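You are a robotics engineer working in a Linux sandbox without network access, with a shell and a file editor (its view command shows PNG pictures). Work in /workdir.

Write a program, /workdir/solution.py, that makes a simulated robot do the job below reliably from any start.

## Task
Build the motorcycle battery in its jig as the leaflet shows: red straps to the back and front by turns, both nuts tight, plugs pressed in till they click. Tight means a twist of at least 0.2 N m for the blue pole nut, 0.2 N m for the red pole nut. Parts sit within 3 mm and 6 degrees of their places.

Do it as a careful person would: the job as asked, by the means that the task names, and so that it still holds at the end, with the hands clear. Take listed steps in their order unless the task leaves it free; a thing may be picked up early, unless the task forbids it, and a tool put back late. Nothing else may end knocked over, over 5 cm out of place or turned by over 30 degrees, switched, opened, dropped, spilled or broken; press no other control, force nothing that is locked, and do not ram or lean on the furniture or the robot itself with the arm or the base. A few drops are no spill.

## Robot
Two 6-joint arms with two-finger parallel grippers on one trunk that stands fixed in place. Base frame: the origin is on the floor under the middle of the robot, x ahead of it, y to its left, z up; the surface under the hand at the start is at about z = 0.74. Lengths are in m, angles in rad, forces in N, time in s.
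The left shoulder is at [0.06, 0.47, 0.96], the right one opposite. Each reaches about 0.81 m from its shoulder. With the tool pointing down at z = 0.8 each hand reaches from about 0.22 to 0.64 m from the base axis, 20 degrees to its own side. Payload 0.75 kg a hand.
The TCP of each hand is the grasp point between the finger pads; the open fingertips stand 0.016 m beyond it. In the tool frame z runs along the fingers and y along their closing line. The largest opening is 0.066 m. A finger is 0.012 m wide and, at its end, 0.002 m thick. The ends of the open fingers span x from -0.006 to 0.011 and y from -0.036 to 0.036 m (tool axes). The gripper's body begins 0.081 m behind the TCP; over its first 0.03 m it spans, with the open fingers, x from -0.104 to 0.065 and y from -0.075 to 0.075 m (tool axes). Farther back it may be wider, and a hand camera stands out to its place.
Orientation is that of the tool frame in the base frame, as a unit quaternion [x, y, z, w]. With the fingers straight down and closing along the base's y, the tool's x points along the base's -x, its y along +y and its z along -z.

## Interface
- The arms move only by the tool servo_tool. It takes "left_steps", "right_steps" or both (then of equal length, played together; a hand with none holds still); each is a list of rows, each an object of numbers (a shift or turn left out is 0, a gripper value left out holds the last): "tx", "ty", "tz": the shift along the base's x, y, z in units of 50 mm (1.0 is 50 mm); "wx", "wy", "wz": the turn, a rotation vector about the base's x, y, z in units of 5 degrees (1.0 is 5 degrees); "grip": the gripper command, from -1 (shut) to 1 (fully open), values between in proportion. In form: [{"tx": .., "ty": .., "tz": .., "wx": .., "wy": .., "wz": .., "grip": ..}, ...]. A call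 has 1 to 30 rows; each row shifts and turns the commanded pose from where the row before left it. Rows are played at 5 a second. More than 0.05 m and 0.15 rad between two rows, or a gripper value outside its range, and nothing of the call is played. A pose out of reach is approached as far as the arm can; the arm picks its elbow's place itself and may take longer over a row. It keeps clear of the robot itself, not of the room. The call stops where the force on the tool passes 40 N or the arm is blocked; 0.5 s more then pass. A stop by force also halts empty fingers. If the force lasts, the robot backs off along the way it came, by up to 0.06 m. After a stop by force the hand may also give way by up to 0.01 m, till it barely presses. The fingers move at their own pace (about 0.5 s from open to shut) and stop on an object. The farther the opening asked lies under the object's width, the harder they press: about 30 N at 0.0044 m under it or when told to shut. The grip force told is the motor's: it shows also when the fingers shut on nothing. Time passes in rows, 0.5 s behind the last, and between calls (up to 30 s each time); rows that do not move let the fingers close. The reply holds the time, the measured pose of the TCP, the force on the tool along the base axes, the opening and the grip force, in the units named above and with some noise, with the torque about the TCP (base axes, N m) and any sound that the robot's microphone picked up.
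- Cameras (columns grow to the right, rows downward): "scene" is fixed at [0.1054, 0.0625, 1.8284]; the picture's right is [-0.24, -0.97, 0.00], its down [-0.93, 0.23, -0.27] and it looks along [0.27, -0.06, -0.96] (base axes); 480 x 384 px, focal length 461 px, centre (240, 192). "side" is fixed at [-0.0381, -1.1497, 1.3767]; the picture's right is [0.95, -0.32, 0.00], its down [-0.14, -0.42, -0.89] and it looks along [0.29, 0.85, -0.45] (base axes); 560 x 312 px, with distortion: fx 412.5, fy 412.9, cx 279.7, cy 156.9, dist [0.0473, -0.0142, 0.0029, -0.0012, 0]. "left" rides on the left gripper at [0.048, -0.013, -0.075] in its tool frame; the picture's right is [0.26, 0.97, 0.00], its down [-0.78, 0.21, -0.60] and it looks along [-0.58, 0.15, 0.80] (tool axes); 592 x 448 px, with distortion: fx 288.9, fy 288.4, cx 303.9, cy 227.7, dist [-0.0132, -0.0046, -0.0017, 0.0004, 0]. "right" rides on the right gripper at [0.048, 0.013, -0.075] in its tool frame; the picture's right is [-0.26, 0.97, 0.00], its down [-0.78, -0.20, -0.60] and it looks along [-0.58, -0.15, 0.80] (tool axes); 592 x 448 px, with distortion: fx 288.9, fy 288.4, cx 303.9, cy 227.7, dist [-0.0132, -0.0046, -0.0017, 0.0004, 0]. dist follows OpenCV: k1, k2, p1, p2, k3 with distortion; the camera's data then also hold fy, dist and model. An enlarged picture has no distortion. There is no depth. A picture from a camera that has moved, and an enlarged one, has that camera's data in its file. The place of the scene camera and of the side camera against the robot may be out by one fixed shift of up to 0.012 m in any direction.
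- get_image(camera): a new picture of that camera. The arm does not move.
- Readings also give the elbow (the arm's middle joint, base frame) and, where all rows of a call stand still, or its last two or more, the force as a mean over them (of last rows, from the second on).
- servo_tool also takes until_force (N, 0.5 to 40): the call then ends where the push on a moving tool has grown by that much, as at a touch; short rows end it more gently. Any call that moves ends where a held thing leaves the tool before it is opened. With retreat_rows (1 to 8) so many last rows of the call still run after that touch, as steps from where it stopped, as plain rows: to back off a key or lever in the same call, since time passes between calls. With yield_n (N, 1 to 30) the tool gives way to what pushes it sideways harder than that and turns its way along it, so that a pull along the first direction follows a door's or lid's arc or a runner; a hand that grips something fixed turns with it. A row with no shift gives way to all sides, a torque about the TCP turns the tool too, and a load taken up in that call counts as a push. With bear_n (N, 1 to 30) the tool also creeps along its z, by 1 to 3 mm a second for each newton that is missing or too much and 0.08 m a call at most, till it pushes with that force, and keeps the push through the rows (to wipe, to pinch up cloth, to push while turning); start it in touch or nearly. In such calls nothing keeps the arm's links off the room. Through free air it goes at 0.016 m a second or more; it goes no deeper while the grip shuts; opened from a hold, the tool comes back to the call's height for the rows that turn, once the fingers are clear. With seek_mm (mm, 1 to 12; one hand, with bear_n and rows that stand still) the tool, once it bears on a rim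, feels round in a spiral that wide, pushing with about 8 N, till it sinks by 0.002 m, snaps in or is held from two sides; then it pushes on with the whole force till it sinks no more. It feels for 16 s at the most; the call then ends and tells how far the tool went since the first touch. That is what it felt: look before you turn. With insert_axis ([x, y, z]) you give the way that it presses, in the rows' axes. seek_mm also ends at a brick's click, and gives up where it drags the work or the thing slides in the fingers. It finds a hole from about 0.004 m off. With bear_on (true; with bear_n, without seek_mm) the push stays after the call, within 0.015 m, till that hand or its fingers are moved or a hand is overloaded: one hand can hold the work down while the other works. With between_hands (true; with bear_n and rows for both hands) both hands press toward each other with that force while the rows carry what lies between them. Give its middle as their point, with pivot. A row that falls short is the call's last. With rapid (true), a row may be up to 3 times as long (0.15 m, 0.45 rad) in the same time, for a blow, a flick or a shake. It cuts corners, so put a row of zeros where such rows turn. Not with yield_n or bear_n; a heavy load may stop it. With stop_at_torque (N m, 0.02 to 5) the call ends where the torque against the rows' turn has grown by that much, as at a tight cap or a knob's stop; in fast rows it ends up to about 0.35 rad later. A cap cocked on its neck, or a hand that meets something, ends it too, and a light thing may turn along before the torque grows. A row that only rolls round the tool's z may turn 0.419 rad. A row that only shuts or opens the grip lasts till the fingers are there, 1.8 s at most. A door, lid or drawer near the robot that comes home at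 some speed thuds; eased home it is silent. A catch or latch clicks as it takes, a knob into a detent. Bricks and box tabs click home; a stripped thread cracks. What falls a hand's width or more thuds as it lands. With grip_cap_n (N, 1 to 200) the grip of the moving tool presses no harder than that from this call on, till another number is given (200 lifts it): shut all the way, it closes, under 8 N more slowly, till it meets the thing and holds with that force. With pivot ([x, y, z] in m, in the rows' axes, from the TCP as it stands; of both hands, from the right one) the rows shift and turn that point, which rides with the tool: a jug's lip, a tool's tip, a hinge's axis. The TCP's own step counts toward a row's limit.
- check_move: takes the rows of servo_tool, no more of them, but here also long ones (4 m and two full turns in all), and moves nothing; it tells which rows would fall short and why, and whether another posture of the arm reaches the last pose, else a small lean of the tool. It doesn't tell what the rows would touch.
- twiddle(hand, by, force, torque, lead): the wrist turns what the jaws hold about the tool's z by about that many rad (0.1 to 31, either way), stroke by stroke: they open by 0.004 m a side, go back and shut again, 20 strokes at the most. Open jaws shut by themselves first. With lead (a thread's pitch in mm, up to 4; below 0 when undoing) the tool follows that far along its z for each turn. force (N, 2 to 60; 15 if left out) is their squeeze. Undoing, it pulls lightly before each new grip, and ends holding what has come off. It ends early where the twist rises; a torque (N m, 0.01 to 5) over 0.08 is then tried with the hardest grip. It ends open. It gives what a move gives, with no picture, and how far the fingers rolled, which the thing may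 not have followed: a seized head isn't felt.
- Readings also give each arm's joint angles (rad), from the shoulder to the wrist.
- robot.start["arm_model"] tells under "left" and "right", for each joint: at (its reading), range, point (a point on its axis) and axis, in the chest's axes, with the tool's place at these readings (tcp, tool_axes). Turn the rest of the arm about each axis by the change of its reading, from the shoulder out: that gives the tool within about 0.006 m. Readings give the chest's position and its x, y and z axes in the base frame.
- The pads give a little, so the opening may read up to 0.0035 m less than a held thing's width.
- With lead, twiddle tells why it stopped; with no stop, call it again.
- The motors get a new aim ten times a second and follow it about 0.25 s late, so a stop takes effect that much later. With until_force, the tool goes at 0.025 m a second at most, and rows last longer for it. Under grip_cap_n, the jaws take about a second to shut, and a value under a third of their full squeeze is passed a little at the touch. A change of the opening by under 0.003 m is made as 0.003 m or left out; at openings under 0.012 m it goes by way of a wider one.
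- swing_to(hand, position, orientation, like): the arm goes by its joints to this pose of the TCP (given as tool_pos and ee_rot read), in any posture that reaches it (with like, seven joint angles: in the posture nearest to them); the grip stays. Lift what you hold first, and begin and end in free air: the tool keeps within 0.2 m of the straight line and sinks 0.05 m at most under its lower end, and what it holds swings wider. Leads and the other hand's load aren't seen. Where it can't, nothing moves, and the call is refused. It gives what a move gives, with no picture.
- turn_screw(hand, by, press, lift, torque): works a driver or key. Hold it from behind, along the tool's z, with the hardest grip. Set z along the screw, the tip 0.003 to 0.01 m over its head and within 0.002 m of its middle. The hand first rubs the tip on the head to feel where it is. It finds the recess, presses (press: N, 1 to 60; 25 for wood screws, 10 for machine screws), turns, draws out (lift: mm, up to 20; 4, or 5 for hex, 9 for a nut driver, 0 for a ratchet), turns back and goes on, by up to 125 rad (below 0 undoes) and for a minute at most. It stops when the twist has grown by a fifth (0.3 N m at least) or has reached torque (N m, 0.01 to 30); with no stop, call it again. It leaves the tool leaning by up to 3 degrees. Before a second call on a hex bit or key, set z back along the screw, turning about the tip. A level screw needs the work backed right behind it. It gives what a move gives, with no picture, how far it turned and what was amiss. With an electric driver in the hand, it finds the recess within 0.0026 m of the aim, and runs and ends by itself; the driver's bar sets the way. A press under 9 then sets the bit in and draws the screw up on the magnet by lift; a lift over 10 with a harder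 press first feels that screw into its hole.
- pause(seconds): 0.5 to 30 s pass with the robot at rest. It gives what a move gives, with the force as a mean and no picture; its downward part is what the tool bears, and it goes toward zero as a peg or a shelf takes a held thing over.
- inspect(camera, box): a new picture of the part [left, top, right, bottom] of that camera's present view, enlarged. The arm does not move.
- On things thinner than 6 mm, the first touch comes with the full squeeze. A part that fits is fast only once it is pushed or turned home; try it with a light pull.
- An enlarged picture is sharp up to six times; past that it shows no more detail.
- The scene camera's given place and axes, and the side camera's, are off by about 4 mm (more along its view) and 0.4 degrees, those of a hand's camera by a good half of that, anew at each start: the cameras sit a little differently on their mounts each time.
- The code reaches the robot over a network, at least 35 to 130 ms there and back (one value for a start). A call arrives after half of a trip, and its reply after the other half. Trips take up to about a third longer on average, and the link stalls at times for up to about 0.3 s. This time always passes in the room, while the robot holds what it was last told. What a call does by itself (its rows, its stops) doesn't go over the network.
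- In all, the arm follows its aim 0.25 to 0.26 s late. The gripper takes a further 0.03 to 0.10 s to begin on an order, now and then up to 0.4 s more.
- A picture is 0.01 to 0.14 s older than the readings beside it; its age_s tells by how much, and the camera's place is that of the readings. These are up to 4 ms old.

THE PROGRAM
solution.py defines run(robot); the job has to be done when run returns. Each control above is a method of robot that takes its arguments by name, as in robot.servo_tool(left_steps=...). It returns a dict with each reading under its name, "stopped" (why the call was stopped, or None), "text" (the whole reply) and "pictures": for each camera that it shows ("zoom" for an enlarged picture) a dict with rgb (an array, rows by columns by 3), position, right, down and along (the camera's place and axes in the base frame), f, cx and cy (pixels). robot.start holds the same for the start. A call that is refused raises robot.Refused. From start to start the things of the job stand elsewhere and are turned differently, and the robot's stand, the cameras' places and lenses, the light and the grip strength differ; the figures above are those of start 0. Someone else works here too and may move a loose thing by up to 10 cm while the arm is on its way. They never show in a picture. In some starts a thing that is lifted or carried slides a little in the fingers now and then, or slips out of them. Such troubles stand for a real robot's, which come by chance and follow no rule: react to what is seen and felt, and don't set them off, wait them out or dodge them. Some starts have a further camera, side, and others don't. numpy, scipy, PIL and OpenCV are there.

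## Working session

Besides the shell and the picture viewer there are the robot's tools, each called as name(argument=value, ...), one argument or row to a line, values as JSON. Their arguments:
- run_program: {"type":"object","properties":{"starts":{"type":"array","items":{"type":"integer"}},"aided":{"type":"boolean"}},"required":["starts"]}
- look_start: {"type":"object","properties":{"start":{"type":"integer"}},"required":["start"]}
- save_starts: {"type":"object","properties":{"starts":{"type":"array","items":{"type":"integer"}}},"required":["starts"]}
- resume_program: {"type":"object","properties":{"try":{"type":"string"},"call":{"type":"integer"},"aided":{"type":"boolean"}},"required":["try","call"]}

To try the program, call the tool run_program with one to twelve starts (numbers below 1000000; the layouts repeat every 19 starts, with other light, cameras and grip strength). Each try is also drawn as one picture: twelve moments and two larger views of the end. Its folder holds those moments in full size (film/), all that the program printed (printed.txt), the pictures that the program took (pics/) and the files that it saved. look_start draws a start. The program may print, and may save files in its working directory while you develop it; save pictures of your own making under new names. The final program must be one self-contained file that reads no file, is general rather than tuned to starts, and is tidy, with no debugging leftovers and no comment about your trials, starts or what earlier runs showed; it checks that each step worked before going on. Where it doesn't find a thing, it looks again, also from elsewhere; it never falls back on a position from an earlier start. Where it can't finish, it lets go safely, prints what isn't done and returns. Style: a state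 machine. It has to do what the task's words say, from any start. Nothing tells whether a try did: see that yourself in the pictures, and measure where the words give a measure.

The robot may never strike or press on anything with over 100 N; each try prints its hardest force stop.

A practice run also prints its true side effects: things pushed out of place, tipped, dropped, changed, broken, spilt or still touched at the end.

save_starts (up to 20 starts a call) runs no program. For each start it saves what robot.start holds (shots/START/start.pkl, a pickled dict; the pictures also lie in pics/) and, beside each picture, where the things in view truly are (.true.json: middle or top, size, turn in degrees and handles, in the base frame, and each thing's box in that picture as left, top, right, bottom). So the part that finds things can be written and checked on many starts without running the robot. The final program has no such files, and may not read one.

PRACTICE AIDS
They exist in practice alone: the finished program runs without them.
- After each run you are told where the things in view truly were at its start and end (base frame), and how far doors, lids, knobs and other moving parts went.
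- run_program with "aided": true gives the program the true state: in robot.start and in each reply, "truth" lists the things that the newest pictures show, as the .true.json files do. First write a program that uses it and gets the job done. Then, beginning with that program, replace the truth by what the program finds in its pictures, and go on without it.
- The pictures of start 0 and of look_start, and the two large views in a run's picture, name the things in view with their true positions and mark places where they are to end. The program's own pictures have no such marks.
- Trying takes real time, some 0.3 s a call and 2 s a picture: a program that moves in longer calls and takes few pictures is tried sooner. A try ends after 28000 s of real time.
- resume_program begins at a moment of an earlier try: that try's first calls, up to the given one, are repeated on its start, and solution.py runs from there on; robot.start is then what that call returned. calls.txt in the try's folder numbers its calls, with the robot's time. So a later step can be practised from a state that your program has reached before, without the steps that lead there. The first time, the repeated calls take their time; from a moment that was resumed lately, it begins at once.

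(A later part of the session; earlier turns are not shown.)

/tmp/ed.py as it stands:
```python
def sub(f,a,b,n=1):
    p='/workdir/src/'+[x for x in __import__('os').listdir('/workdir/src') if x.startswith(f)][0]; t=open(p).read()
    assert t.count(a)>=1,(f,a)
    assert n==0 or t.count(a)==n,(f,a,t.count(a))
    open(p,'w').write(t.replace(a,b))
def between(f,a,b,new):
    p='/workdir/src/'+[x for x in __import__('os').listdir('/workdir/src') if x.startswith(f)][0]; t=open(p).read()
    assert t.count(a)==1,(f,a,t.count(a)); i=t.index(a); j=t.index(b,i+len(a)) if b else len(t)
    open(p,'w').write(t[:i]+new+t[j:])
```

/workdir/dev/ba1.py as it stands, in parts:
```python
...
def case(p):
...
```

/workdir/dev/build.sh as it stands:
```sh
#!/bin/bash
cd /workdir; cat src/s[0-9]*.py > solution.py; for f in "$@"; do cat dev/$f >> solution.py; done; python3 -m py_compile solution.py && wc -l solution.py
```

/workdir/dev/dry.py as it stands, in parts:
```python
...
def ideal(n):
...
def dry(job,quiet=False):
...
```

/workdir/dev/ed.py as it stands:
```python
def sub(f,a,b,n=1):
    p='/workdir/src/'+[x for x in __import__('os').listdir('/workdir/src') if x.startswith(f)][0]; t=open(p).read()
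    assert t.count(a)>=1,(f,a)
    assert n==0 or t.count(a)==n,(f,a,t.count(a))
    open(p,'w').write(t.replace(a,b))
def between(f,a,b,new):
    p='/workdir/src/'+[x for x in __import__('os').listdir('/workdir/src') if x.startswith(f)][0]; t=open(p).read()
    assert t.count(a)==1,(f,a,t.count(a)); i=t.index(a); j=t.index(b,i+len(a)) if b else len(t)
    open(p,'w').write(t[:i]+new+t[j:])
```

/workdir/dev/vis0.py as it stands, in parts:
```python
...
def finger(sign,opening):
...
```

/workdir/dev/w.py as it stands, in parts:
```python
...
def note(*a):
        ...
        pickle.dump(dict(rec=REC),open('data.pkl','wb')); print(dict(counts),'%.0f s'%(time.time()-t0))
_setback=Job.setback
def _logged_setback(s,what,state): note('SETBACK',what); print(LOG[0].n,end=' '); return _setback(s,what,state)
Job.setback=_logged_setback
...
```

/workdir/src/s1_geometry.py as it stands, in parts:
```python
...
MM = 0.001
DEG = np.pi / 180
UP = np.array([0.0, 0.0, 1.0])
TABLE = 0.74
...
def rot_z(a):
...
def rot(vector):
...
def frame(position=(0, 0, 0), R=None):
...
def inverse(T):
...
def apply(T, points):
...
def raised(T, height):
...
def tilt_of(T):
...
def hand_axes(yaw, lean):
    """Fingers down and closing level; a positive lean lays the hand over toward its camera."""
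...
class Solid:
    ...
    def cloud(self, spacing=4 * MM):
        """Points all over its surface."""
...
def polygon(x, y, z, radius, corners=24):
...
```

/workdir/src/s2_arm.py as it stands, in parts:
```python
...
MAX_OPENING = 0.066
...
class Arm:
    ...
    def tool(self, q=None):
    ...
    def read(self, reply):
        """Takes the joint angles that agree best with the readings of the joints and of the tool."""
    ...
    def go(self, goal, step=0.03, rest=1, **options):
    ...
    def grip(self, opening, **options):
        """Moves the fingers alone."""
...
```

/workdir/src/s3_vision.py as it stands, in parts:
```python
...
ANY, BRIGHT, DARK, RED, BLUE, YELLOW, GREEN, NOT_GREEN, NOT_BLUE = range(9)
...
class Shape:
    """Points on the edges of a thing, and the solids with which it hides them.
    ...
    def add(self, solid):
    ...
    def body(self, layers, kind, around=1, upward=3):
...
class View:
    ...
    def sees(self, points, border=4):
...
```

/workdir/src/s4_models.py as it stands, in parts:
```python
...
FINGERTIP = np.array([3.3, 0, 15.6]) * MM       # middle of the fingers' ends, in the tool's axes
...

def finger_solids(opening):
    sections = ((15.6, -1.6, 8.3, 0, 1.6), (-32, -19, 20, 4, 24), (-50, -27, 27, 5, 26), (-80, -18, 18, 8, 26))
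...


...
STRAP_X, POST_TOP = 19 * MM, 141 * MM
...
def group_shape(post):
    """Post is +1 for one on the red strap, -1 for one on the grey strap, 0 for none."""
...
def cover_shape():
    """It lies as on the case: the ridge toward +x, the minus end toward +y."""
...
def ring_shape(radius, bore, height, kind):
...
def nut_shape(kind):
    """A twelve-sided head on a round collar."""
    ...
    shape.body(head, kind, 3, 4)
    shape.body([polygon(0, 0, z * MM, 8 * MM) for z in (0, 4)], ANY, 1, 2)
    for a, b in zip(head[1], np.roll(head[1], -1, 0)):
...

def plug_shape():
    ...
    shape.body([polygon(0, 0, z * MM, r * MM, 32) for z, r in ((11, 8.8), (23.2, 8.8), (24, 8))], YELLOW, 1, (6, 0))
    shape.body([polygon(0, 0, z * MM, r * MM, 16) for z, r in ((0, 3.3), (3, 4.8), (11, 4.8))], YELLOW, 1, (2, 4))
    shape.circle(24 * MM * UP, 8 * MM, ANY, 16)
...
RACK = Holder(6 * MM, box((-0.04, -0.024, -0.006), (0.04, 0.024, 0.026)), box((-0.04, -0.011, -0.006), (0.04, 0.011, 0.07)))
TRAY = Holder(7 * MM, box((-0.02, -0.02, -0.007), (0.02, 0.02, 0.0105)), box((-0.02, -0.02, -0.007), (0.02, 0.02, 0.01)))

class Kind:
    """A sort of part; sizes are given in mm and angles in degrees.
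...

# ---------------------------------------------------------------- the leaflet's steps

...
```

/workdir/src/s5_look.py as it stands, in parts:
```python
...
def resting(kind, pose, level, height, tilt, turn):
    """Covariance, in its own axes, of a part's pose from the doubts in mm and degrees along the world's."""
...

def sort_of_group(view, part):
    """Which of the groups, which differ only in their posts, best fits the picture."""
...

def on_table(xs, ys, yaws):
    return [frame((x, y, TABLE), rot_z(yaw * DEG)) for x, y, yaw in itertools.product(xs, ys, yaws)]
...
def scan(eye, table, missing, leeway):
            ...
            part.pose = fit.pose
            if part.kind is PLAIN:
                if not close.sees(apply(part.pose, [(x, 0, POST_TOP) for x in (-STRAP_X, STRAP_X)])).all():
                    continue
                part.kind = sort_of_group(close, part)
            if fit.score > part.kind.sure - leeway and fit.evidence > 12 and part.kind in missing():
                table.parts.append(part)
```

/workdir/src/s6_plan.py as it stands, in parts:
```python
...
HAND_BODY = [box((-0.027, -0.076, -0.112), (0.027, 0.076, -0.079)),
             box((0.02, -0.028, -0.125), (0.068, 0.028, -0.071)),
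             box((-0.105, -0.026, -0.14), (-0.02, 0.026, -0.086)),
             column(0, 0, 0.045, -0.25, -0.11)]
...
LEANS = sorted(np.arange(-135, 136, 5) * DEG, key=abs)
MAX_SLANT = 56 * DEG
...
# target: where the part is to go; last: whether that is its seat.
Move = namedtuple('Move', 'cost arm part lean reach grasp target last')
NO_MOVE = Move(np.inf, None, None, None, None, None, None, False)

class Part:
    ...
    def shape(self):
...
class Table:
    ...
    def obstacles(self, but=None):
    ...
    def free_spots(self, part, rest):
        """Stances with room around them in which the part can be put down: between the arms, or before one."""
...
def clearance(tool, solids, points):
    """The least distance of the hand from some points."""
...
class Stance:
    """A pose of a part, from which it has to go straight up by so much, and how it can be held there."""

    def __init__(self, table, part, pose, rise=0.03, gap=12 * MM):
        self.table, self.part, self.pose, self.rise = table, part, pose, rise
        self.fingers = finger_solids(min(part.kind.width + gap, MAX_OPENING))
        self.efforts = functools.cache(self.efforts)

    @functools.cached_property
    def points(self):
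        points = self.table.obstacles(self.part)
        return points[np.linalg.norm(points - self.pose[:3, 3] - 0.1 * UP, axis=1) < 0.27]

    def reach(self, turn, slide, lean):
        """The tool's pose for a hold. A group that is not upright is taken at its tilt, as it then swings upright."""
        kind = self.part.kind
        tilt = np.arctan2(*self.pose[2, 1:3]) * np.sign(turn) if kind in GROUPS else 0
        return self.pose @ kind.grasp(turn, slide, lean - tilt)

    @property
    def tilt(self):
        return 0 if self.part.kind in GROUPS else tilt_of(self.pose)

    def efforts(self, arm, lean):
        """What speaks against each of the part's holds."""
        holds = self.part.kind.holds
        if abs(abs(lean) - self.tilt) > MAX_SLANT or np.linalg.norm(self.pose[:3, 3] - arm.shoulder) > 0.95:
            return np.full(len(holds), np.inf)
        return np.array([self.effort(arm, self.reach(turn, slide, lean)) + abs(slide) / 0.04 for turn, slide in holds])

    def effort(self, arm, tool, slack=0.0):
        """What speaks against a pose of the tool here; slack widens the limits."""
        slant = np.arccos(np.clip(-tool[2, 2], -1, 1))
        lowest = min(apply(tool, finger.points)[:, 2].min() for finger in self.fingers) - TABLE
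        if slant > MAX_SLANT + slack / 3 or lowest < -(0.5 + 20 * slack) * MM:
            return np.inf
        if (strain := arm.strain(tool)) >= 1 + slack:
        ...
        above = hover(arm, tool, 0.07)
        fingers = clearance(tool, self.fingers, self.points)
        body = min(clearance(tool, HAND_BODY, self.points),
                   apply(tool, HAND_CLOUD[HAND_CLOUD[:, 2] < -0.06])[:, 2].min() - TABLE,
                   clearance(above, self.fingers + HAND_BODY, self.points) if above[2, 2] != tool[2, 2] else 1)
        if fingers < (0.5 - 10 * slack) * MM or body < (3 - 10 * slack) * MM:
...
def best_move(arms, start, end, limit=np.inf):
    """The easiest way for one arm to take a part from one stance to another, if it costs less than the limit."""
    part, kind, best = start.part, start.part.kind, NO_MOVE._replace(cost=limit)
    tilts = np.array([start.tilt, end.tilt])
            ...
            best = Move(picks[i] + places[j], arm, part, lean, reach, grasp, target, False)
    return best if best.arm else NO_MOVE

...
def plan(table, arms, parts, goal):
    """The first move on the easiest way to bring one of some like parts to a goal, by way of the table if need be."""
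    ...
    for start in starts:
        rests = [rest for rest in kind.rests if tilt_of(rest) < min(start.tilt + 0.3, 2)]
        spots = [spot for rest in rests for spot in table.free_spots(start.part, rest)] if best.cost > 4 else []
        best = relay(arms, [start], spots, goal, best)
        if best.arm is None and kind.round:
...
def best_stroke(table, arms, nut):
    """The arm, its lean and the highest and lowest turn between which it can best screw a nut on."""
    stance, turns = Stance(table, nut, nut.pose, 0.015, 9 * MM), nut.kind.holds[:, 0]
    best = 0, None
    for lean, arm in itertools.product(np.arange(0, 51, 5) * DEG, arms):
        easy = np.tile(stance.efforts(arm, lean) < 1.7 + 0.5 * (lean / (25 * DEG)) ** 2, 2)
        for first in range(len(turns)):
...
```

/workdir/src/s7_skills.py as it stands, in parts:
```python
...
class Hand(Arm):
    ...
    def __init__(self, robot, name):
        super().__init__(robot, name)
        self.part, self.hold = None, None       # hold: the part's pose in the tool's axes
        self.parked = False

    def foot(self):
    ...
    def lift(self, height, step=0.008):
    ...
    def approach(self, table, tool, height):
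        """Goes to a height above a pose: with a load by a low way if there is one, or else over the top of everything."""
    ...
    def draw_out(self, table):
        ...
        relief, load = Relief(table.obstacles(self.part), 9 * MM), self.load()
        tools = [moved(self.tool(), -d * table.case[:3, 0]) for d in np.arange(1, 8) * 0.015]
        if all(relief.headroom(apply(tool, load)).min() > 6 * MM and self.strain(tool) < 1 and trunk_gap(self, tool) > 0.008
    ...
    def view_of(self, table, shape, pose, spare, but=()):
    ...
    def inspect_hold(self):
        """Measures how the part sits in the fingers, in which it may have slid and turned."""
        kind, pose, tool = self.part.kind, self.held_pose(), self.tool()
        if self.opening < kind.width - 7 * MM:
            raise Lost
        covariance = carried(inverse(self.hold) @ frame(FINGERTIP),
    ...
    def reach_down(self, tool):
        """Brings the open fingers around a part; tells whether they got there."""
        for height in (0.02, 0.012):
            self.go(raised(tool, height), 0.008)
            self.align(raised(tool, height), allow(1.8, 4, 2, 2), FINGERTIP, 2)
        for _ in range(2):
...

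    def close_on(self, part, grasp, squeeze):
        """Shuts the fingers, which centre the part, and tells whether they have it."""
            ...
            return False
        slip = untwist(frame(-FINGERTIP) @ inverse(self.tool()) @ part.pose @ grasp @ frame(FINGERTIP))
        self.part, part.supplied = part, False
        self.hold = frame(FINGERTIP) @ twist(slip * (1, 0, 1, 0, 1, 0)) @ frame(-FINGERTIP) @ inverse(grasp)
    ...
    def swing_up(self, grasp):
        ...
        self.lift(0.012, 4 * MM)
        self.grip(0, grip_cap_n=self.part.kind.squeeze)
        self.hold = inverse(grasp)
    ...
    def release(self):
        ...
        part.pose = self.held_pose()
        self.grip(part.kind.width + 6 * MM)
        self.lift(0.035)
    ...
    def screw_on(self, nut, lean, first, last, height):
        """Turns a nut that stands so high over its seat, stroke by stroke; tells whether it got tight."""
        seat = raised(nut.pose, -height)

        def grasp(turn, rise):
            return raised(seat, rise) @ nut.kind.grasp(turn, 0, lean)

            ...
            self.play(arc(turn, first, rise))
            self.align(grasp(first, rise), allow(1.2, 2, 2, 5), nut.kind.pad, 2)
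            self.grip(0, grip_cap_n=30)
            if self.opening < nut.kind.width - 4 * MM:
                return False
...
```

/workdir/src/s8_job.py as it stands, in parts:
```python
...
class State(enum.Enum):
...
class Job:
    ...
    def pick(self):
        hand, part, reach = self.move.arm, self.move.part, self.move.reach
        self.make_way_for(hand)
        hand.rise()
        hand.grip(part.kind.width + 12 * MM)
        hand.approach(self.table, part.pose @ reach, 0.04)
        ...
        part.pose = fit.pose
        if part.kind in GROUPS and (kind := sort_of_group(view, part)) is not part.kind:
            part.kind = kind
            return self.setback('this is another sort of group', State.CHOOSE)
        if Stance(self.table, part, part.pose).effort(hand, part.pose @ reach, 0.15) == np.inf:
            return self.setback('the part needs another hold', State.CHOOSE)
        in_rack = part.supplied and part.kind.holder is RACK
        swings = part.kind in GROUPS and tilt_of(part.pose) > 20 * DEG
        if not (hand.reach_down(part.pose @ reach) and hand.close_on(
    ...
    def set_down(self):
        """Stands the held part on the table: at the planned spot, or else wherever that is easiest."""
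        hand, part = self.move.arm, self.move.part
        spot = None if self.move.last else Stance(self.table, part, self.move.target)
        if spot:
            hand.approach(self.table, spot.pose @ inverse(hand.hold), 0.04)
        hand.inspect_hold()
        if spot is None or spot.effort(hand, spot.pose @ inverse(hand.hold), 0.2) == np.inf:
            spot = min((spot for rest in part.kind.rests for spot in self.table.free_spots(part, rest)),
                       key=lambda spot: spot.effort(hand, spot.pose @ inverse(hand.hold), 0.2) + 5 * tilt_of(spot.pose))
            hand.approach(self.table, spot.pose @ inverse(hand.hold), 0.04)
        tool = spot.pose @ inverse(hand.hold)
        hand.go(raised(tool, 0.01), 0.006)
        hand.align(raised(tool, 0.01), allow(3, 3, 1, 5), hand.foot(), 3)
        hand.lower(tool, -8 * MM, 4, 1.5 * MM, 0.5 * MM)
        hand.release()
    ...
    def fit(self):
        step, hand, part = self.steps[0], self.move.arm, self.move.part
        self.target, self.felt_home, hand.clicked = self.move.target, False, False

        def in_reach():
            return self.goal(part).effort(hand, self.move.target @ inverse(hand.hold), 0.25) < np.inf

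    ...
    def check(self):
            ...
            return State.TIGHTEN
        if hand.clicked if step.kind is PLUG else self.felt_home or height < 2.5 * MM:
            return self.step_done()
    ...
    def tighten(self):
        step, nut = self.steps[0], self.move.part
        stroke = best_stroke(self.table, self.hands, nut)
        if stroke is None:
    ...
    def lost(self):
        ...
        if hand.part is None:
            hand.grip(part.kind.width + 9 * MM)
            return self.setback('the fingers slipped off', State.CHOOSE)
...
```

View /workdir/pics/s.png

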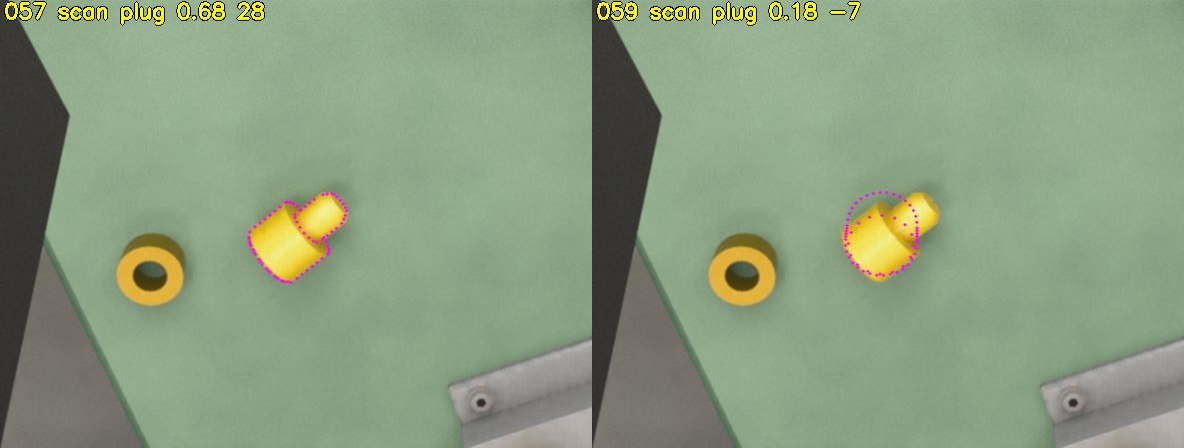

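```bash
cd /workdir; cp -r src src_old4; cat > /tmp/e.py <<'E'
exec(open('/workdir/dev/ed.py').read())
sub('s4',"for z, r in ((0, 3.3), (3, 4.8), (11, 4.8))], YELLOW, 1, (2, 4))","for z, r in ((0, 3.3), (3, 4.8), (14, 4.8))], YELLOW, 1, (2, 6))")
sub('s4',"shape.body([polygon(0, 0, z * MM, 8 * MM) for z in (0, 4)], ANY, 1, 2)","shape.body([polygon(0, 0, z * MM, 8 * MM) for z in (0, 6)], ANY, 1, 3)")
sub('s4',"def finger_solids(opening):","@functools.lru_cache(32)\ndef finger_solids(opening):")
between('s4',"class Kind:","# ---------------------------------------------------------------- the leaflet's steps",'''class Grip:
    """Where the fingertips take a part and how wide it is there; sizes are in mm and angles in degrees.

    turns and slides: the ways in which a hand may hold it; squeeze: the force in N; pad: where, across
    the fingertip, it is held; swings: whether the part swings upright when it is held lightly there.
    """

    def __init__(self, point, width, turns=range(0, 360, 15), slides=(0,), squeeze=200, pad=3.3, swings=False):
        self.point, self.width, self.squeeze, self.swings = np.array(point) * MM, width * MM, squeeze, swings
        self.holds = np.array(list(itertools.product(turns, slides))) * (DEG, MM)
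        self.pad = np.r_[pad * MM, FINGERTIP[1:]]

    def grasp(self, turn, slide, lean):
        """The tool's pose in the part's axes. A leaning finger puts its lower corner to the point."""
        R = hand_axes(turn, lean)
        point = self.point + (0, slide, 5 * MM * abs(np.sin(lean))) + 4.5 * MM * R[:, 2] * (1, 1, 0)
        return frame(point - R @ self.pad, R)


BY_STRAPS = Grip((0, 0, 94.5), 49.6, (90, -90), swings=True)
BY_PLATES = Grip((0, 0, 66), 18, (0, 180))


class Kind:
    """A sort of part; sizes are in mm and angles in degrees.

    mark: the colour and place of a patch by which it is first noticed; sides: how it may lie, as
    turns from upright; spin: see Shape.
    """

    def __init__(self, name, shape, grip, mark, sides=((0, 90, 0),), holder=None, spin=0):
        self.name, self.shape, self.grip, self.round = name, shape, grip, spin is not None
        self.colour, self.mark = mark[0], np.array(mark[1:]) * MM
        self.sure = 0.64 if self.round else 0.46        # the score from which a fit is trusted
        self.cloud = shape.cloud()
        self.middle = (self.cloud.min(0) + self.cloud.max(0)) / 2
        self.rests = [np.eye(4)]
        for side in sides:
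            pose = frame(R=rot(np.array(side) * DEG)) @ frame(-self.middle)
            self.rests.append(raised(pose, -apply(pose, self.cloud)[:, 2].min()))
        self.holder, self.supplied = holder, Shape((shape, np.eye(4)))
        if holder:
            self.supplied.add(holder.screen)
        shape.spin = self.supplied.spin = spin * DEG if self.round else None

    def grip_at(self, pose):
        """A group that lies on its narrow side cannot be taken by its straps."""
        return BY_PLATES if self.grip is BY_STRAPS and abs(pose[2, 0]) > 0.7 else self.grip


MINUS, PLAIN, PLUS = (
    Kind(name, group_shape(post), BY_STRAPS, (RED, 19, 0, 104), ((90, 0, 0), (-90, 0, 0), (0, 90, 0), (0, -90, 0)), RACK, None)
    for name, post in (('minus end group', -1), ('plate group', 0), ('plus end group', 1)))
COVER = Kind('cover', cover_shape(), Grip((21, 0, 26.5), 26, (90, -90), (0, 23, -23, 46, -46)),
             (RED, -19, -34.4, 24), (), spin=None)
SEAL = Kind('seal', ring_shape(10.5, 4.5, 8, GREEN), Grip((0, 0, 2), 21, squeeze=9), (GREEN, 0, 0, 4))
BUSH = Kind('bush', ring_shape(8.5, 4.4, 9, YELLOW), Grip((0, 0, 2.5), 17), (YELLOW, 0, 0, 4.5))
BLUE_NUT, RED_NUT = (
    Kind(name, nut_shape(colour), Grip((0, 0, 5), 24.2, pad=1), (colour, 0, 0, 10), ((0, 90, 0), (0, 180, 0)), spin=15)
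    for name, colour in (('blue nut', BLUE), ('red nut', RED)))
PLUG = Kind('plug', plug_shape(), Grip((0, 0, 14.5), 17.6), (YELLOW, 0, 0, 17), ((0, 90, 0), (0, 180, 0)), TRAY)
GROUPS, NUTS = (MINUS, PLAIN, PLUS), (BLUE_NUT, RED_NUT)
KINDS = GROUPS + NUTS + (COVER, SEAL, BUSH, PLUG)


''')
# looking
between('s5',"def sort_of_group(","def on_table(",'''def sort_group(view, part, kinds=GROUPS):
    """Settles which of the groups, which differ only in their posts, a part is, and where its red strap is."""
    covariance = resting(part.kind, part.pose, 1, 1, 1, 1)

    def merit(kind, half_turns):
        pose = part.pose @ frame(R=rot_z(half_turns * np.pi))
        fit = view.fit(Part(kind, None, part.supplied).shape, pose, covariance, pose)
        return fit.evidence + 4 * (kind is part.kind and not half_turns)

    was = part.kind
    part.kind, half_turns = max(itertools.product(kinds, (0, 1)), key=lambda choice: merit(*choice))
    part.pose = part.pose @ frame(R=rot_z(half_turns * np.pi))
    return part.kind is was and not half_turns


''')
sub('s5','''    """Settles which of the groups, which differ only in their posts, a part is, and where its red strap is."""
''','''    """Settles which of the groups a part is, by its post, and where its red strap is; tells whether it was right."""
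''')
sub('s5','''            if part.kind is PLAIN:
                if not close.sees(apply(part.pose, [(x, 0, POST_TOP) for x in (-STRAP_X, STRAP_X)])).all():
                    continue
                part.kind = sort_of_group(close, part)
''','''            if part.kind is PLAIN:
                kinds = [kind for kind in GROUPS if kind in missing()]
                posts = apply(part.pose, [(x, 0, POST_TOP) for x in (-STRAP_X, STRAP_X)])
                if not kinds or len(kinds) > 1 and not close.sees(posts).all():
                    continue
                sort_group(close, part, kinds)
''')
# planning
sub('s6',"Move = namedtuple('Move', 'cost arm part lean reach grasp target last')\nNO_MOVE = Move(np.inf, None, None, None, None, None, None, False)","Move = namedtuple('Move', 'cost arm part grip lean reach grasp target last', defaults=[None] * 8)\nNO_MOVE = Move(np.inf)")
between('s6',"    def __init__(self, table, part, pose, rise=0.03, gap=12 * MM):","        if slant > MAX_SLANT + slack / 3",'''    def __init__(self, table, part, pose, rise=0.03, gap=12 * MM):
        self.table, self.part, self.pose, self.rise, self.gap = table, part, pose, rise, gap
        self.grip = part.kind.grip_at(pose)
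        self.tilt = 0 if self.grip.swings else tilt_of(pose)
        self.efforts = functools.cache(self.efforts)

    @functools.cached_property
    def points(self):
        points = self.table.obstacles(self.part)
        return points[np.linalg.norm(points - self.pose[:3, 3] - 0.1 * UP, axis=1) < 0.27]

    def swing(self, grip, turn):
        """The angle by which the part is off upright about the line between the fingers, if it swings back by itself."""
        return np.arctan2(self.pose[2, :3] @ rot_z(turn)[:, 0], self.pose[2, 2]) if grip.swings else 0

    def reach(self, grip, turn, slide, lean):
        """The tool's pose for a hold."""
        return self.pose @ grip.grasp(turn, slide, lean - self.swing(grip, turn))

    def efforts(self, arm, grip, lean):
        """What speaks against each of a grip's holds."""
        if abs(abs(lean) - self.tilt) > MAX_SLANT or np.linalg.norm(self.pose[:3, 3] - arm.shoulder) > 0.95:
            return np.full(len(grip.holds), np.inf)
        return np.array([np.inf if grip.swings and abs(lean - self.swing(grip, turn)) > 92 * DEG else
                         self.effort(arm, grip, self.reach(grip, turn, slide, lean)) + abs(slide) / 0.04
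                         for turn, slide in grip.holds])

    def effort(self, arm, grip, tool, slack=0.0):
        """What speaks against a pose of the tool here; slack widens the limits."""
        slant = np.arccos(np.clip(-tool[2, 2], -1, 1))
        solids = finger_solids(min(grip.width + self.gap, MAX_OPENING))
        lowest = min(apply(tool, finger.points)[:, 2].min() for finger in solids) - TABLE
''')
sub('s6',"clearance(tool, self.fingers, self.points)","clearance(tool, solids, self.points)")
sub('s6',"clearance(above, self.fingers + HAND_BODY","clearance(above, solids + HAND_BODY")
between('s6',"    part, kind, best = start.part, start.part.kind, NO_MOVE._replace(cost=limit)","    return best if best.arm else NO_MOVE",'''    part, grip, best = start.part, start.grip, NO_MOVE._replace(cost=limit)
    if grip.swings and end.tilt:
        return NO_MOVE
    for lean, arm in itertools.product(LEANS, arms):
        slants = np.abs(abs(lean) - np.array([start.tilt, end.tilt]))
        if slants.max() > MAX_SLANT or 0.5 * (slants ** 2).sum() / (25 * DEG) ** 2 > best.cost:
            continue
        warned = sum(3 for failed in part.failures if failed[0] is arm and abs(failed[1] - lean) < 8 * DEG)
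        picks = start.efforts(arm, grip, lean) + (0.3 if lean < 0 else 0) + warned
        if picks.min() >= best.cost:
            continue
        places = end.efforts(arm, grip, lean)
        i, j = (picks.argmin(), places.argmin()) if part.kind.round else [(picks + places).argmin()] * 2
        if picks[i] + places[j] < best.cost:
            reach, grasp = inverse(part.pose) @ start.reach(grip, *grip.holds[i], lean), grip.grasp(*grip.holds[i], lean)
            target = end.pose @ frame(R=rot_z(grip.holds[j, 0] - grip.holds[i, 0]))
            best = Move(picks[i] + places[j], arm, part, grip, lean, reach, grasp, target, False)
''')
sub('s6',"""        rests = [rest for rest in kind.rests if tilt_of(rest) < min(start.tilt + 0.3, 2)]
""","""        rests = [rest for rest in kind.rests if tilt_of(rest) < min(start.tilt + 0.3, 2)
                 and (kind.round or max(rest[2, 2], rest[2, :3] @ start.pose[2, :3]) > 0.7)]
""")
sub('s6',"""    stance, turns = Stance(table, nut, nut.pose, 0.015, 9 * MM), nut.kind.holds[:, 0]
""","""    stance, turns = Stance(table, nut, nut.pose, 0.015, 9 * MM), nut.kind.grip.holds[:, 0]
""")
sub('s6',"stance.efforts(arm, lean) < 1.7","stance.efforts(arm, stance.grip, lean) < 1.7")
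# skills
sub('s7',"""        self.part, self.hold = None, None       # hold: the part's pose in the tool's axes
""","""        self.part, self.hold = None, None       # hold: the part's pose in the tool's axes
        self.width = 0.0                        # of the part, between the fingers
""")
sub('s7',"np.arange(1, 8) * 0.015","np.arange(1, 7) * 0.015")
sub('s7',"if self.opening < kind.width - 7 * MM:\n            raise Lost","if self.opening < self.width - 7 * MM:\n            raise Lost")
between('s7',"    def close_on(self","        slip = untwist",'''    def close_on(self, part, grasp, width, squeeze):
        """Shuts the fingers, which centre the part, and tells whether they have it."""
        self.grip(0, grip_cap_n=squeeze)
        if not width - 7 * MM < self.opening < width + 3 * MM:
            return False
''')
sub('s7',"self.part, part.supplied = part, False","self.part, self.width, part.supplied = part, width, False")
sub('s7',"grip_cap_n=self.part.kind.squeeze","grip_cap_n=BY_STRAPS.squeeze")
sub('s7',"self.grip(part.kind.width + 6 * MM)","self.grip(self.width + 6 * MM)")
sub('s7',"""            self.go(raised(tool, height), 0.008)
""","""            if not self.go(raised(tool, height), 0.008):
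                return False
""")
sub('s7',"        seat = raised(nut.pose, -height)\n","        seat, grip = raised(nut.pose, -height), nut.kind.grip\n")
sub('s7',"nut.kind.grasp(turn, 0, lean)","grip.grasp(turn, 0, lean)")
sub('s7',"nut.kind.pad","grip.pad")
sub('s7',"nut.kind.width","grip.width",0)
# job
sub('s8',"hand, part, reach = self.move.arm, self.move.part, self.move.reach","hand, part, grip, reach = self.move.arm, self.move.part, self.move.grip, self.move.reach")
sub('s8',"part.kind.width + 12 * MM","grip.width + 12 * MM",0)
sub('s8',"""        if part.kind in GROUPS and (kind := sort_of_group(view, part)) is not part.kind:
            part.kind = kind
            return self.setback('this is another sort of group', State.CHOOSE)
""","""        if part.kind in GROUPS and not sort_group(view, part):
            return self.setback('this is another group, or it stands the other way round', State.CHOOSE)
""")
sub('s8',".effort(hand, part.pose @ reach, 0.15)",".effort(hand, grip, part.pose @ reach, 0.15)")
between('s8',"        swings = part.kind in GROUPS","            hand.grip(grip.width + 12 * MM)\n            hand.lift(0.04)","""        swings = grip.swings and tilt_of(part.pose) > 20 * DEG
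        if not (hand.reach_down(part.pose @ reach) and hand.close_on(
                part, reach if grip.swings else self.move.grasp, grip.width, 5 if swings else grip.squeeze)):
""")
between('s8',"        hand, part = self.move.arm, self.move.part\n        spot = None","        tool = spot.pose @ inverse(hand.hold)","""        hand, part = self.move.arm, self.move.part

        def effort(spot):
            return spot.effort(hand, self.move.grip, spot.pose @ inverse(hand.hold), 0.2) + 5 * tilt_of(spot.pose)

        spot = None if self.move.last else Stance(self.table, part, self.move.target)
        if spot:
            hand.approach(self.table, spot.pose @ inverse(hand.hold), 0.04)
        hand.inspect_hold()
        if spot is None or effort(spot) == np.inf:
            spot = min((spot for rest in part.kind.rests for spot in self.table.free_spots(part, rest)), key=effort)
            hand.approach(self.table, spot.pose @ inverse(hand.hold), 0.04)
""")
sub('s8',".effort(hand, self.move.target @ inverse(hand.hold), 0.25)",".effort(hand, self.move.grip, self.move.target @ inverse(hand.hold), 0.25)")
sub('s8',"nut.kind.width","grip.width",0)
sub('s8',"nut.kind.grasp(","grip.grasp(",0)
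sub('s8',"        step, nut = self.steps[0], self.move.part\n","        step, nut, grip = self.steps[0], self.move.part, self.move.grip\n")
sub('s8',"hand.grip(part.kind.width + 9 * MM)","hand.grip(self.move.grip.width + 9 * MM)")
sub('s8',"""        step, hand, part = self.steps[0], self.move.arm, self.move.part
        view = hand.view_of(self.table, part.shape, part.pose, 0.012, [part] + [
""","""        step, hand, part = self.steps[0], self.move.arm, self.move.part
        if not (self.felt_home or step.kind in NUTS):
            self.target = self.seen_seat(hand) @ self.move.target
        view = hand.view_of(self.table, part.shape, part.pose, 0.012, [part] + [
""")
sub('s8',"else self.felt_home or height < 2.5 * MM:","else self.felt_home or height < (8 if step.kind in GROUPS else 2.5) * MM:")
E
python3 /tmp/e.py; grep -n "kind.width\|kind.holds\|kind.grasp\|kind.pad\|kind.squeeze\|sort_of_group" src/*.py dev/w.py dev/dry.py; sed -i 's/^    T=Table(job.table.case.*$//; /for p in job.table.parts: T.add(p)/d; /^    job.table=T$/d' dev/off.py; cat dev/off.py; (python3 dev/dry.py 0 3 8 &  python3 dev/dry.py 4 14 16; wait)
```

```text
exec(open('/workdir/dev/w.py').read().replace('# ---- dev only','exec(open("/workdir/dev/lib.py").read())'))
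def load(path):
    job,state,start=restore('/workdir/runs/'+path+'.pkl')

    for h in job.hands: h.robot=Fake(start)
    return job
0 (0.39, 0) minus:l0/0.2(20/38) plate:l10/0.5(20/36) plate:l20/1.1(20/44) plate:l5/0.3(20/36) plate:l14/0.7(20/57) plus:l25/1.6(20/57) cover:r25/2.0(26/30) seal:l14/0.8(18/21) seal:r10/0.7(17/50) bush:r29/2.3(21/42) bush:l-40/5.0(15/15) blue:r29/1.7(31/51) [l0,299] red n:r10/0.2(19/35) [r0,299] plug:r14/0.6(17/37) plug:r20/1.0(20/41) plug:r20/1.6(29/51) plug:r25/2.0(26/50) plug:r29/2.7(29/53) plug:r35/3.4(36/60) 25s
4 (0.44, 0.15) minus:l0/0.2(23/23) plate:l0/0.2(19/35) plate:l0/0.2(19/43) plate:l0/0.2(20/37) plate:l0/0.2(19/55) plus:l5/0.3(19/56) cover:l29/2.0(35/58) seal:l0/0.8(22/22) seal:l-25/5.2(18/18) bush:l10/0.7(33/39) bush:l-25/3.6(15/15) blue:l5/0.0(16/44) [l0,299] red n:l0/0.0(15/24) [l0,299] plug:l35/2.9(25/40) plug:l40/3.6(24/40) plug:l45/4.4(29/42) plug:l45/4.3(32/49) plug:l45/5.3(34/51) plug:l55/6.9(39/52) 45s
3 (0.44, 0) minus:l10/0.5(23/23) plate:l20/1.2(18/35) plate:l-25/2.3(18/43) plate:l14/0.8(17/36) plate:l25/1.6(26/63) plus:l29/2.8(18/55) cover:l14/3.3(29/29) seal:l35/3.1(17/17) seal:r20/1.2(18/20) bush:r40/3.2(34/54) bush:r14/0.8(18/53) blue:r35/2.6(23/47) [l0,299] red n:r14/0.4(17/30) [r14,119] plug:r20/1.3(16/37) plug:r25/2.0(20/41) plug:r29/2.6(29/51) plug:r35/3.2(26/50) plug:r35/4.2(27/54) plug:r40/5.5(33/62) 29s
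14 (0.49, 0.1) minus:l5/0.3(19/38) plate:l14/0.7(19/36) plate:l20/1.4(19/43) plate:l10/0.5(21/37) plate:l14/1.0(26/59) plus:l25/1.8(19/56) cover:r20/17.1>(0/8) cover:l-45/12.0>(47/68) cover:l14/0.6(25/32) seal:l5/0.7(25/25) seal:r40/4.0(19/51) bush:l14/0.7(14/14) bush:r40/3.8(17/50) blue:l10/0.2(17/41) [l0,299] red n:l20/0.8(17/17) [l10,149] plug:r50/6.0(19/40) plug:l55/8.6(29/43) plug:r0/8.7>(0/18) plug:l14/0.6(23/32) plug:r0/8.6>(0/23) plug:l14/0.5(23/34) plug:r0/8.7>(0/22) plug:l14/0.6(25/36) plug:r10/8.6>(0/27) plug:l5/0.3(24/28) 93s
8 (0.54, 0.1) minus:l20/1.4(20/38) plate:l25/2.3(20/36) plate:l-25/3.7(20/45) plate:l20/1.8(20/36) plate:l29/2.8(28/63) plus:l35/5.3(20/57) cover:r14/0.4>(0/13) cover:r40/13.8>(15/42) cover:l5/6.5>(24/41) cover:l29/2.4(19/32) seal:l-14/1.3(18/20) seal:r45/5.6(20/31) bush:l-40/4.9(13/13) bush:r50/5.3(19/48) blue:l29/2.0(19/44) [l0,299] red n:l29/1.8(19/34) [l20,90] plug:r5/10.2>(0/20) plug:l29/2.0(26/26) plug:r5/9.9>(0/18) plug:l25/1.7(23/31) plug:r5/9.5>(0/18) plug:l25/1.4(23/32) plug:r5/9.3>(0/23) plug:l20/1.2(24/35) plug:r5/9.1>(0/21) plug:l20/1.0(24/37) plug:r5/9.3>(0/21) plug:l20/1.1(25/39) 111s
16 (0.49, 0) minus:l20/1.5(24/24) plate:l29/2.6(19/36) plate:l-35/4.1(19/50) plate:l25/2.0(20/30) plate:l29/3.3(29/64) plus:l5/11.6>(0/35) plus:r35/3.6(19/22) cover:r35/8.9>(12/65) cover:l35/2.7(28/34) seal:r45/4.7(20/59) seal:r25/1.5(17/49) bush:r45/4.3(20/46) bush:r40/4.1(18/18) blue:r45/3.7(35/46) [l0,299] red n:r25/1.0(17/20) [r25,90] plug:r29/2.4(19/39) plug:r29/3.9(22/44) plug:r35/4.5(29/51) plug:r45/5.6(30/57) plug:r-45/6.8(29/53) plug:r0/9.2>(0/31) plug:l20/1.1(24/24) 80s
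```

```bash
cd /workdir; cat > dev/dry2.py <<'E'
__name__='x'; exec(open('/workdir/dev/dry.py').read())
for n in map(int,sys.argv[1:]):
  for rest,at,yaw in ((3,(-.15,.25),180),(4,(-.165,.18),10),(3,(-.17,.03),170),(1,(-.135,.09),100),(2,(-.15,.2),-160),(1,(-.14,.2),10),(4,(.11,.18),180)):
    job=ideal(n); T=job.table; p=[q for q in T.parts if q.kind is MINUS][0]; p.supplied=False
    p.pose=T.case@frame((*at,0),rot_z(yaw*DEG))@p.kind.rests[rest]; job.steps=job.steps[:1]
    foot=apply(p.pose,p.kind.cloud)[:,:2]
    T.parts=[q for q in T.parts if q is p or not q.kind.round or np.linalg.norm(foot-q.pose[:2,3],axis=1).min()>0.02]
    t=time.time(); out=[]
    for k in range(5):
        m=plan(T,job.hands,[p],job.goal(p))
        if m.arm is None: out.append('NONE'); break
        out.append('%s%s%d/%.1f'%('' if m.part is p else m.part.kind.name+':',m.arm.name[0],m.lean/DEG,m.cost)+('' if m.last else '>%s t%d'%(np.round(m.target[:2,3],2),tilt_of(m.target)/DEG)))
        if m.last: break
        m.part.pose=m.target
    print(n,rest,at,'top->',np.round(p.kind.rests[rest][:3,2]@rot_z(yaw*DEG).T,1)[:2],*out,'%.0fs'%(time.time()-t),flush=True)
E
(python3 dev/dry2.py 0 8 15 > /tmp/a.txt &  python3 dev/dry2.py 3 4 16 > /tmp/b.txt; wait); cat /tmp/a.txt /tmp/b.txt
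```

```text
0 3 (-0.15, 0.25) top-> [-1.  0.] l90/19.5>[0.49 0.21] t90 l45/11.5>[0.5  0.28] t0 l0/0.2 36s
0 4 (-0.165, 0.18) top-> [-1.  -0.2] l95/19.5>[0.49 0.21] t90 l45/11.5>[0.5  0.28] t0 l0/0.2 36s
0 3 (-0.17, 0.03) top-> [-1.   0.2] l95/19.5>[0.49 0.21] t90 l45/11.5>[0.5  0.28] t0 l0/0.2 35s
0 1 (-0.135, 0.09) top-> [1.  0.2] l0/0.3 0s
0 2 (-0.15, 0.2) top-> [ 0.3 -0.9] l-14/1.3 0s
0 1 (-0.14, 0.2) top-> [ 0.2 -1. ] l0/1.4 0s
0 4 (0.11, 0.18) top-> [ 1. -0.] l90/19.5>[0.49 0.21] t90 l45/11.5>[0.5  0.28] t0 l0/0.2 36s
8 3 (-0.15, 0.25) top-> [-1.  0.] l-90/21.0>[0.51 0.28] t90 l45/12.7>[0.44 0.26] t0 l20/1.4 23s
8 4 (-0.165, 0.18) top-> [-1.  -0.2] l55/13.7>[0.44 0.25] t0 l-20/1.6 10s
8 3 (-0.17, 0.03) top-> [-1.   0.2] l55/13.3>[0.43 0.12] t0 l20/1.4 12s
8 1 (-0.135, 0.09) top-> [1.  0.2] l0/9.5>[0.44 0.29] t0 l20/1.4 3s
8 2 (-0.15, 0.2) top-> [ 0.3 -0.9] l20/1.5 0s
8 1 (-0.14, 0.2) top-> [ 0.2 -1. ] l0/9.8>[0.44 0.29] t0 l20/1.4 3s
8 4 (0.11, 0.18) top-> [ 1. -0.] l105/21.8>[0.4  0.05] t90 l45/12.7>[0.42 0.06] t0 l20/1.4 28s
15 3 (-0.15, 0.25) top-> [-1.  0.] l90/20.4>[0.49 0.21] t90 l40/12.4>[ 0.28 -0.04] t0 r20/1.1 41s
15 4 (-0.165, 0.18) top-> [-1.  -0.2] l95/20.5>[0.49 0.21] t90 l40/12.4>[ 0.28 -0.04] t0 r20/1.1 39s
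15 3 (-0.17, 0.03) top-> [-1.   0.2] l95/20.5>[0.49 0.21] t90 l40/12.4>[ 0.28 -0.04] t0 r20/1.1 37s
15 1 (-0.135, 0.09) top-> [1.  0.2] r10/3.1 0s
15 2 (-0.15, 0.2) top-> [ 0.3 -0.9] l-20/1.6 0s
15 1 (-0.14, 0.2) top-> [ 0.2 -1. ] r-20/1.6 0s
15 4 (0.11, 0.18) top-> [ 1. -0.] l100/20.6>[0.49 0.21] t90 l40/12.4>[ 0.28 -0.04] t0 r20/1.1 36s
3 3 (-0.15, 0.25) top-> [-1.  0.] l90/19.8>[0.37 0.19] t90 l45/11.8>[0.33 0.12] t0 l10/0.5 30s
3 4 (-0.165, 0.18) top-> [-1.  -0.2] l90/19.8>[0.37 0.19] t90 l45/11.8>[0.55 0.28] t0 l10/0.5 31s
3 3 (-0.17, 0.03) top-> [-1.   0.2] l90/19.8>[0.37 0.19] t90 l45/11.8>[0.33 0.12] t0 l10/0.5 30s
3 1 (-0.135, 0.09) top-> [1.  0.2] l0/1.3 0s
3 2 (-0.15, 0.2) top-> [ 0.3 -0.9] l-10/0.8 0s
3 1 (-0.14, 0.2) top-> [ 0.2 -1. ] l0/1.4 0s
3 4 (0.11, 0.18) top-> [ 1. -0.] l95/19.9>[0.37 0.19] t90 l45/11.8>[0.55 0.28] t0 l10/0.5 30s
4 3 (-0.15, 0.25) top-> [-1.  0.] l-90/19.8>[0.37 0.27] t90 l45/11.5>[0.57 0.32] t0 l0/0.2 25s
4 4 (-0.165, 0.18) top-> [-1.  -0.2] l90/19.5>[0.37 0.27] t90 l45/11.5>[0.33 0.22] t0 l0/0.2 24s
4 3 (-0.17, 0.03) top-> [-1.   0.2] l90/19.5>[0.58 0.24] t90 l45/11.5>[0.57 0.32] t0 l0/0.2 24s
4 1 (-0.135, 0.09) top-> [1.  0.2] l0/0.3 0s
4 2 (-0.15, 0.2) top-> [ 0.3 -0.9] l5/0.3 0s
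4 1 (-0.14, 0.2) top-> [ 0.2 -1. ] l5/0.7 0s
4 4 (0.11, 0.18) top-> [ 1. -0.] l90/19.5>[0.37 0.27] t90 l45/11.5>[0.33 0.22] t0 l0/0.2 25s
16 3 (-0.15, 0.25) top-> [-1.  0.] l-55/14.6>[0.38 0.12] t0 l20/1.5 17s
16 4 (-0.165, 0.18) top-> [-1.  -0.2] l-55/13.4>[0.38 0.12] t0 l-20/1.7 18s
16 3 (-0.17, 0.03) top-> [-1.   0.2] l-55/13.4>[0.38 0.12] t0 l20/1.5 19s
16 1 (-0.135, 0.09) top-> [1.  0.2] l0/9.6>[0.38 0.12] t0 l20/1.5 3s
16 2 (-0.15, 0.2) top-> [ 0.3 -0.9] l-20/1.7 0s
16 1 (-0.14, 0.2) top-> [ 0.2 -1. ] l0/9.9>[0.38 0.12] t0 l20/1.5 5s
16 4 (0.11, 0.18) top-> [ 1. -0.] l105/21.4>[0.38 0.19] t90 r45/12.8>[0.38 0.12] t0 l20/1.5 38s
```

```bash
cd /workdir; cat > dev/skip.py <<'E'

_choose=Job.choose
def choose(job):
    if job.steps and job.setbacks>job.SETBACKS: print('SKIP'); note('SKIP'); job.steps.pop(0); job.setbacks=0; return State.CHOOSE
    return _choose(job)
Job.choose=choose
_survey_poses=survey_poses
survey_poses=lambda arms,table,*a: itertools.islice(_survey_poses(arms,table,*a),14 if table.pockets is None else 5)
Job.SETBACKS=6
E
cat > dev/x32.py <<'E'

def INJECT(job,part):
    if job.steps[0].name in DONE or not part.kind.round: return None
    DONE.add(job.steps[0].name)
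    if DICE.random()>0.35: return None
    return DICE.uniform(0.008,0.03) if DICE.random()<0.3 else DICE.uniform(0.03,0.33)
DONE=set()
E
python3 - <<'E'
t=open('/workdir/dev/w.py').read()
t=t.replace("_setback=Job.setback\n","_setback=Job.setback\n")
open('/workdir/dev/w.py','w').write(t)
E
dev/build.sh w.py skip.py x32.py
```

```text
2199 solution.py
```

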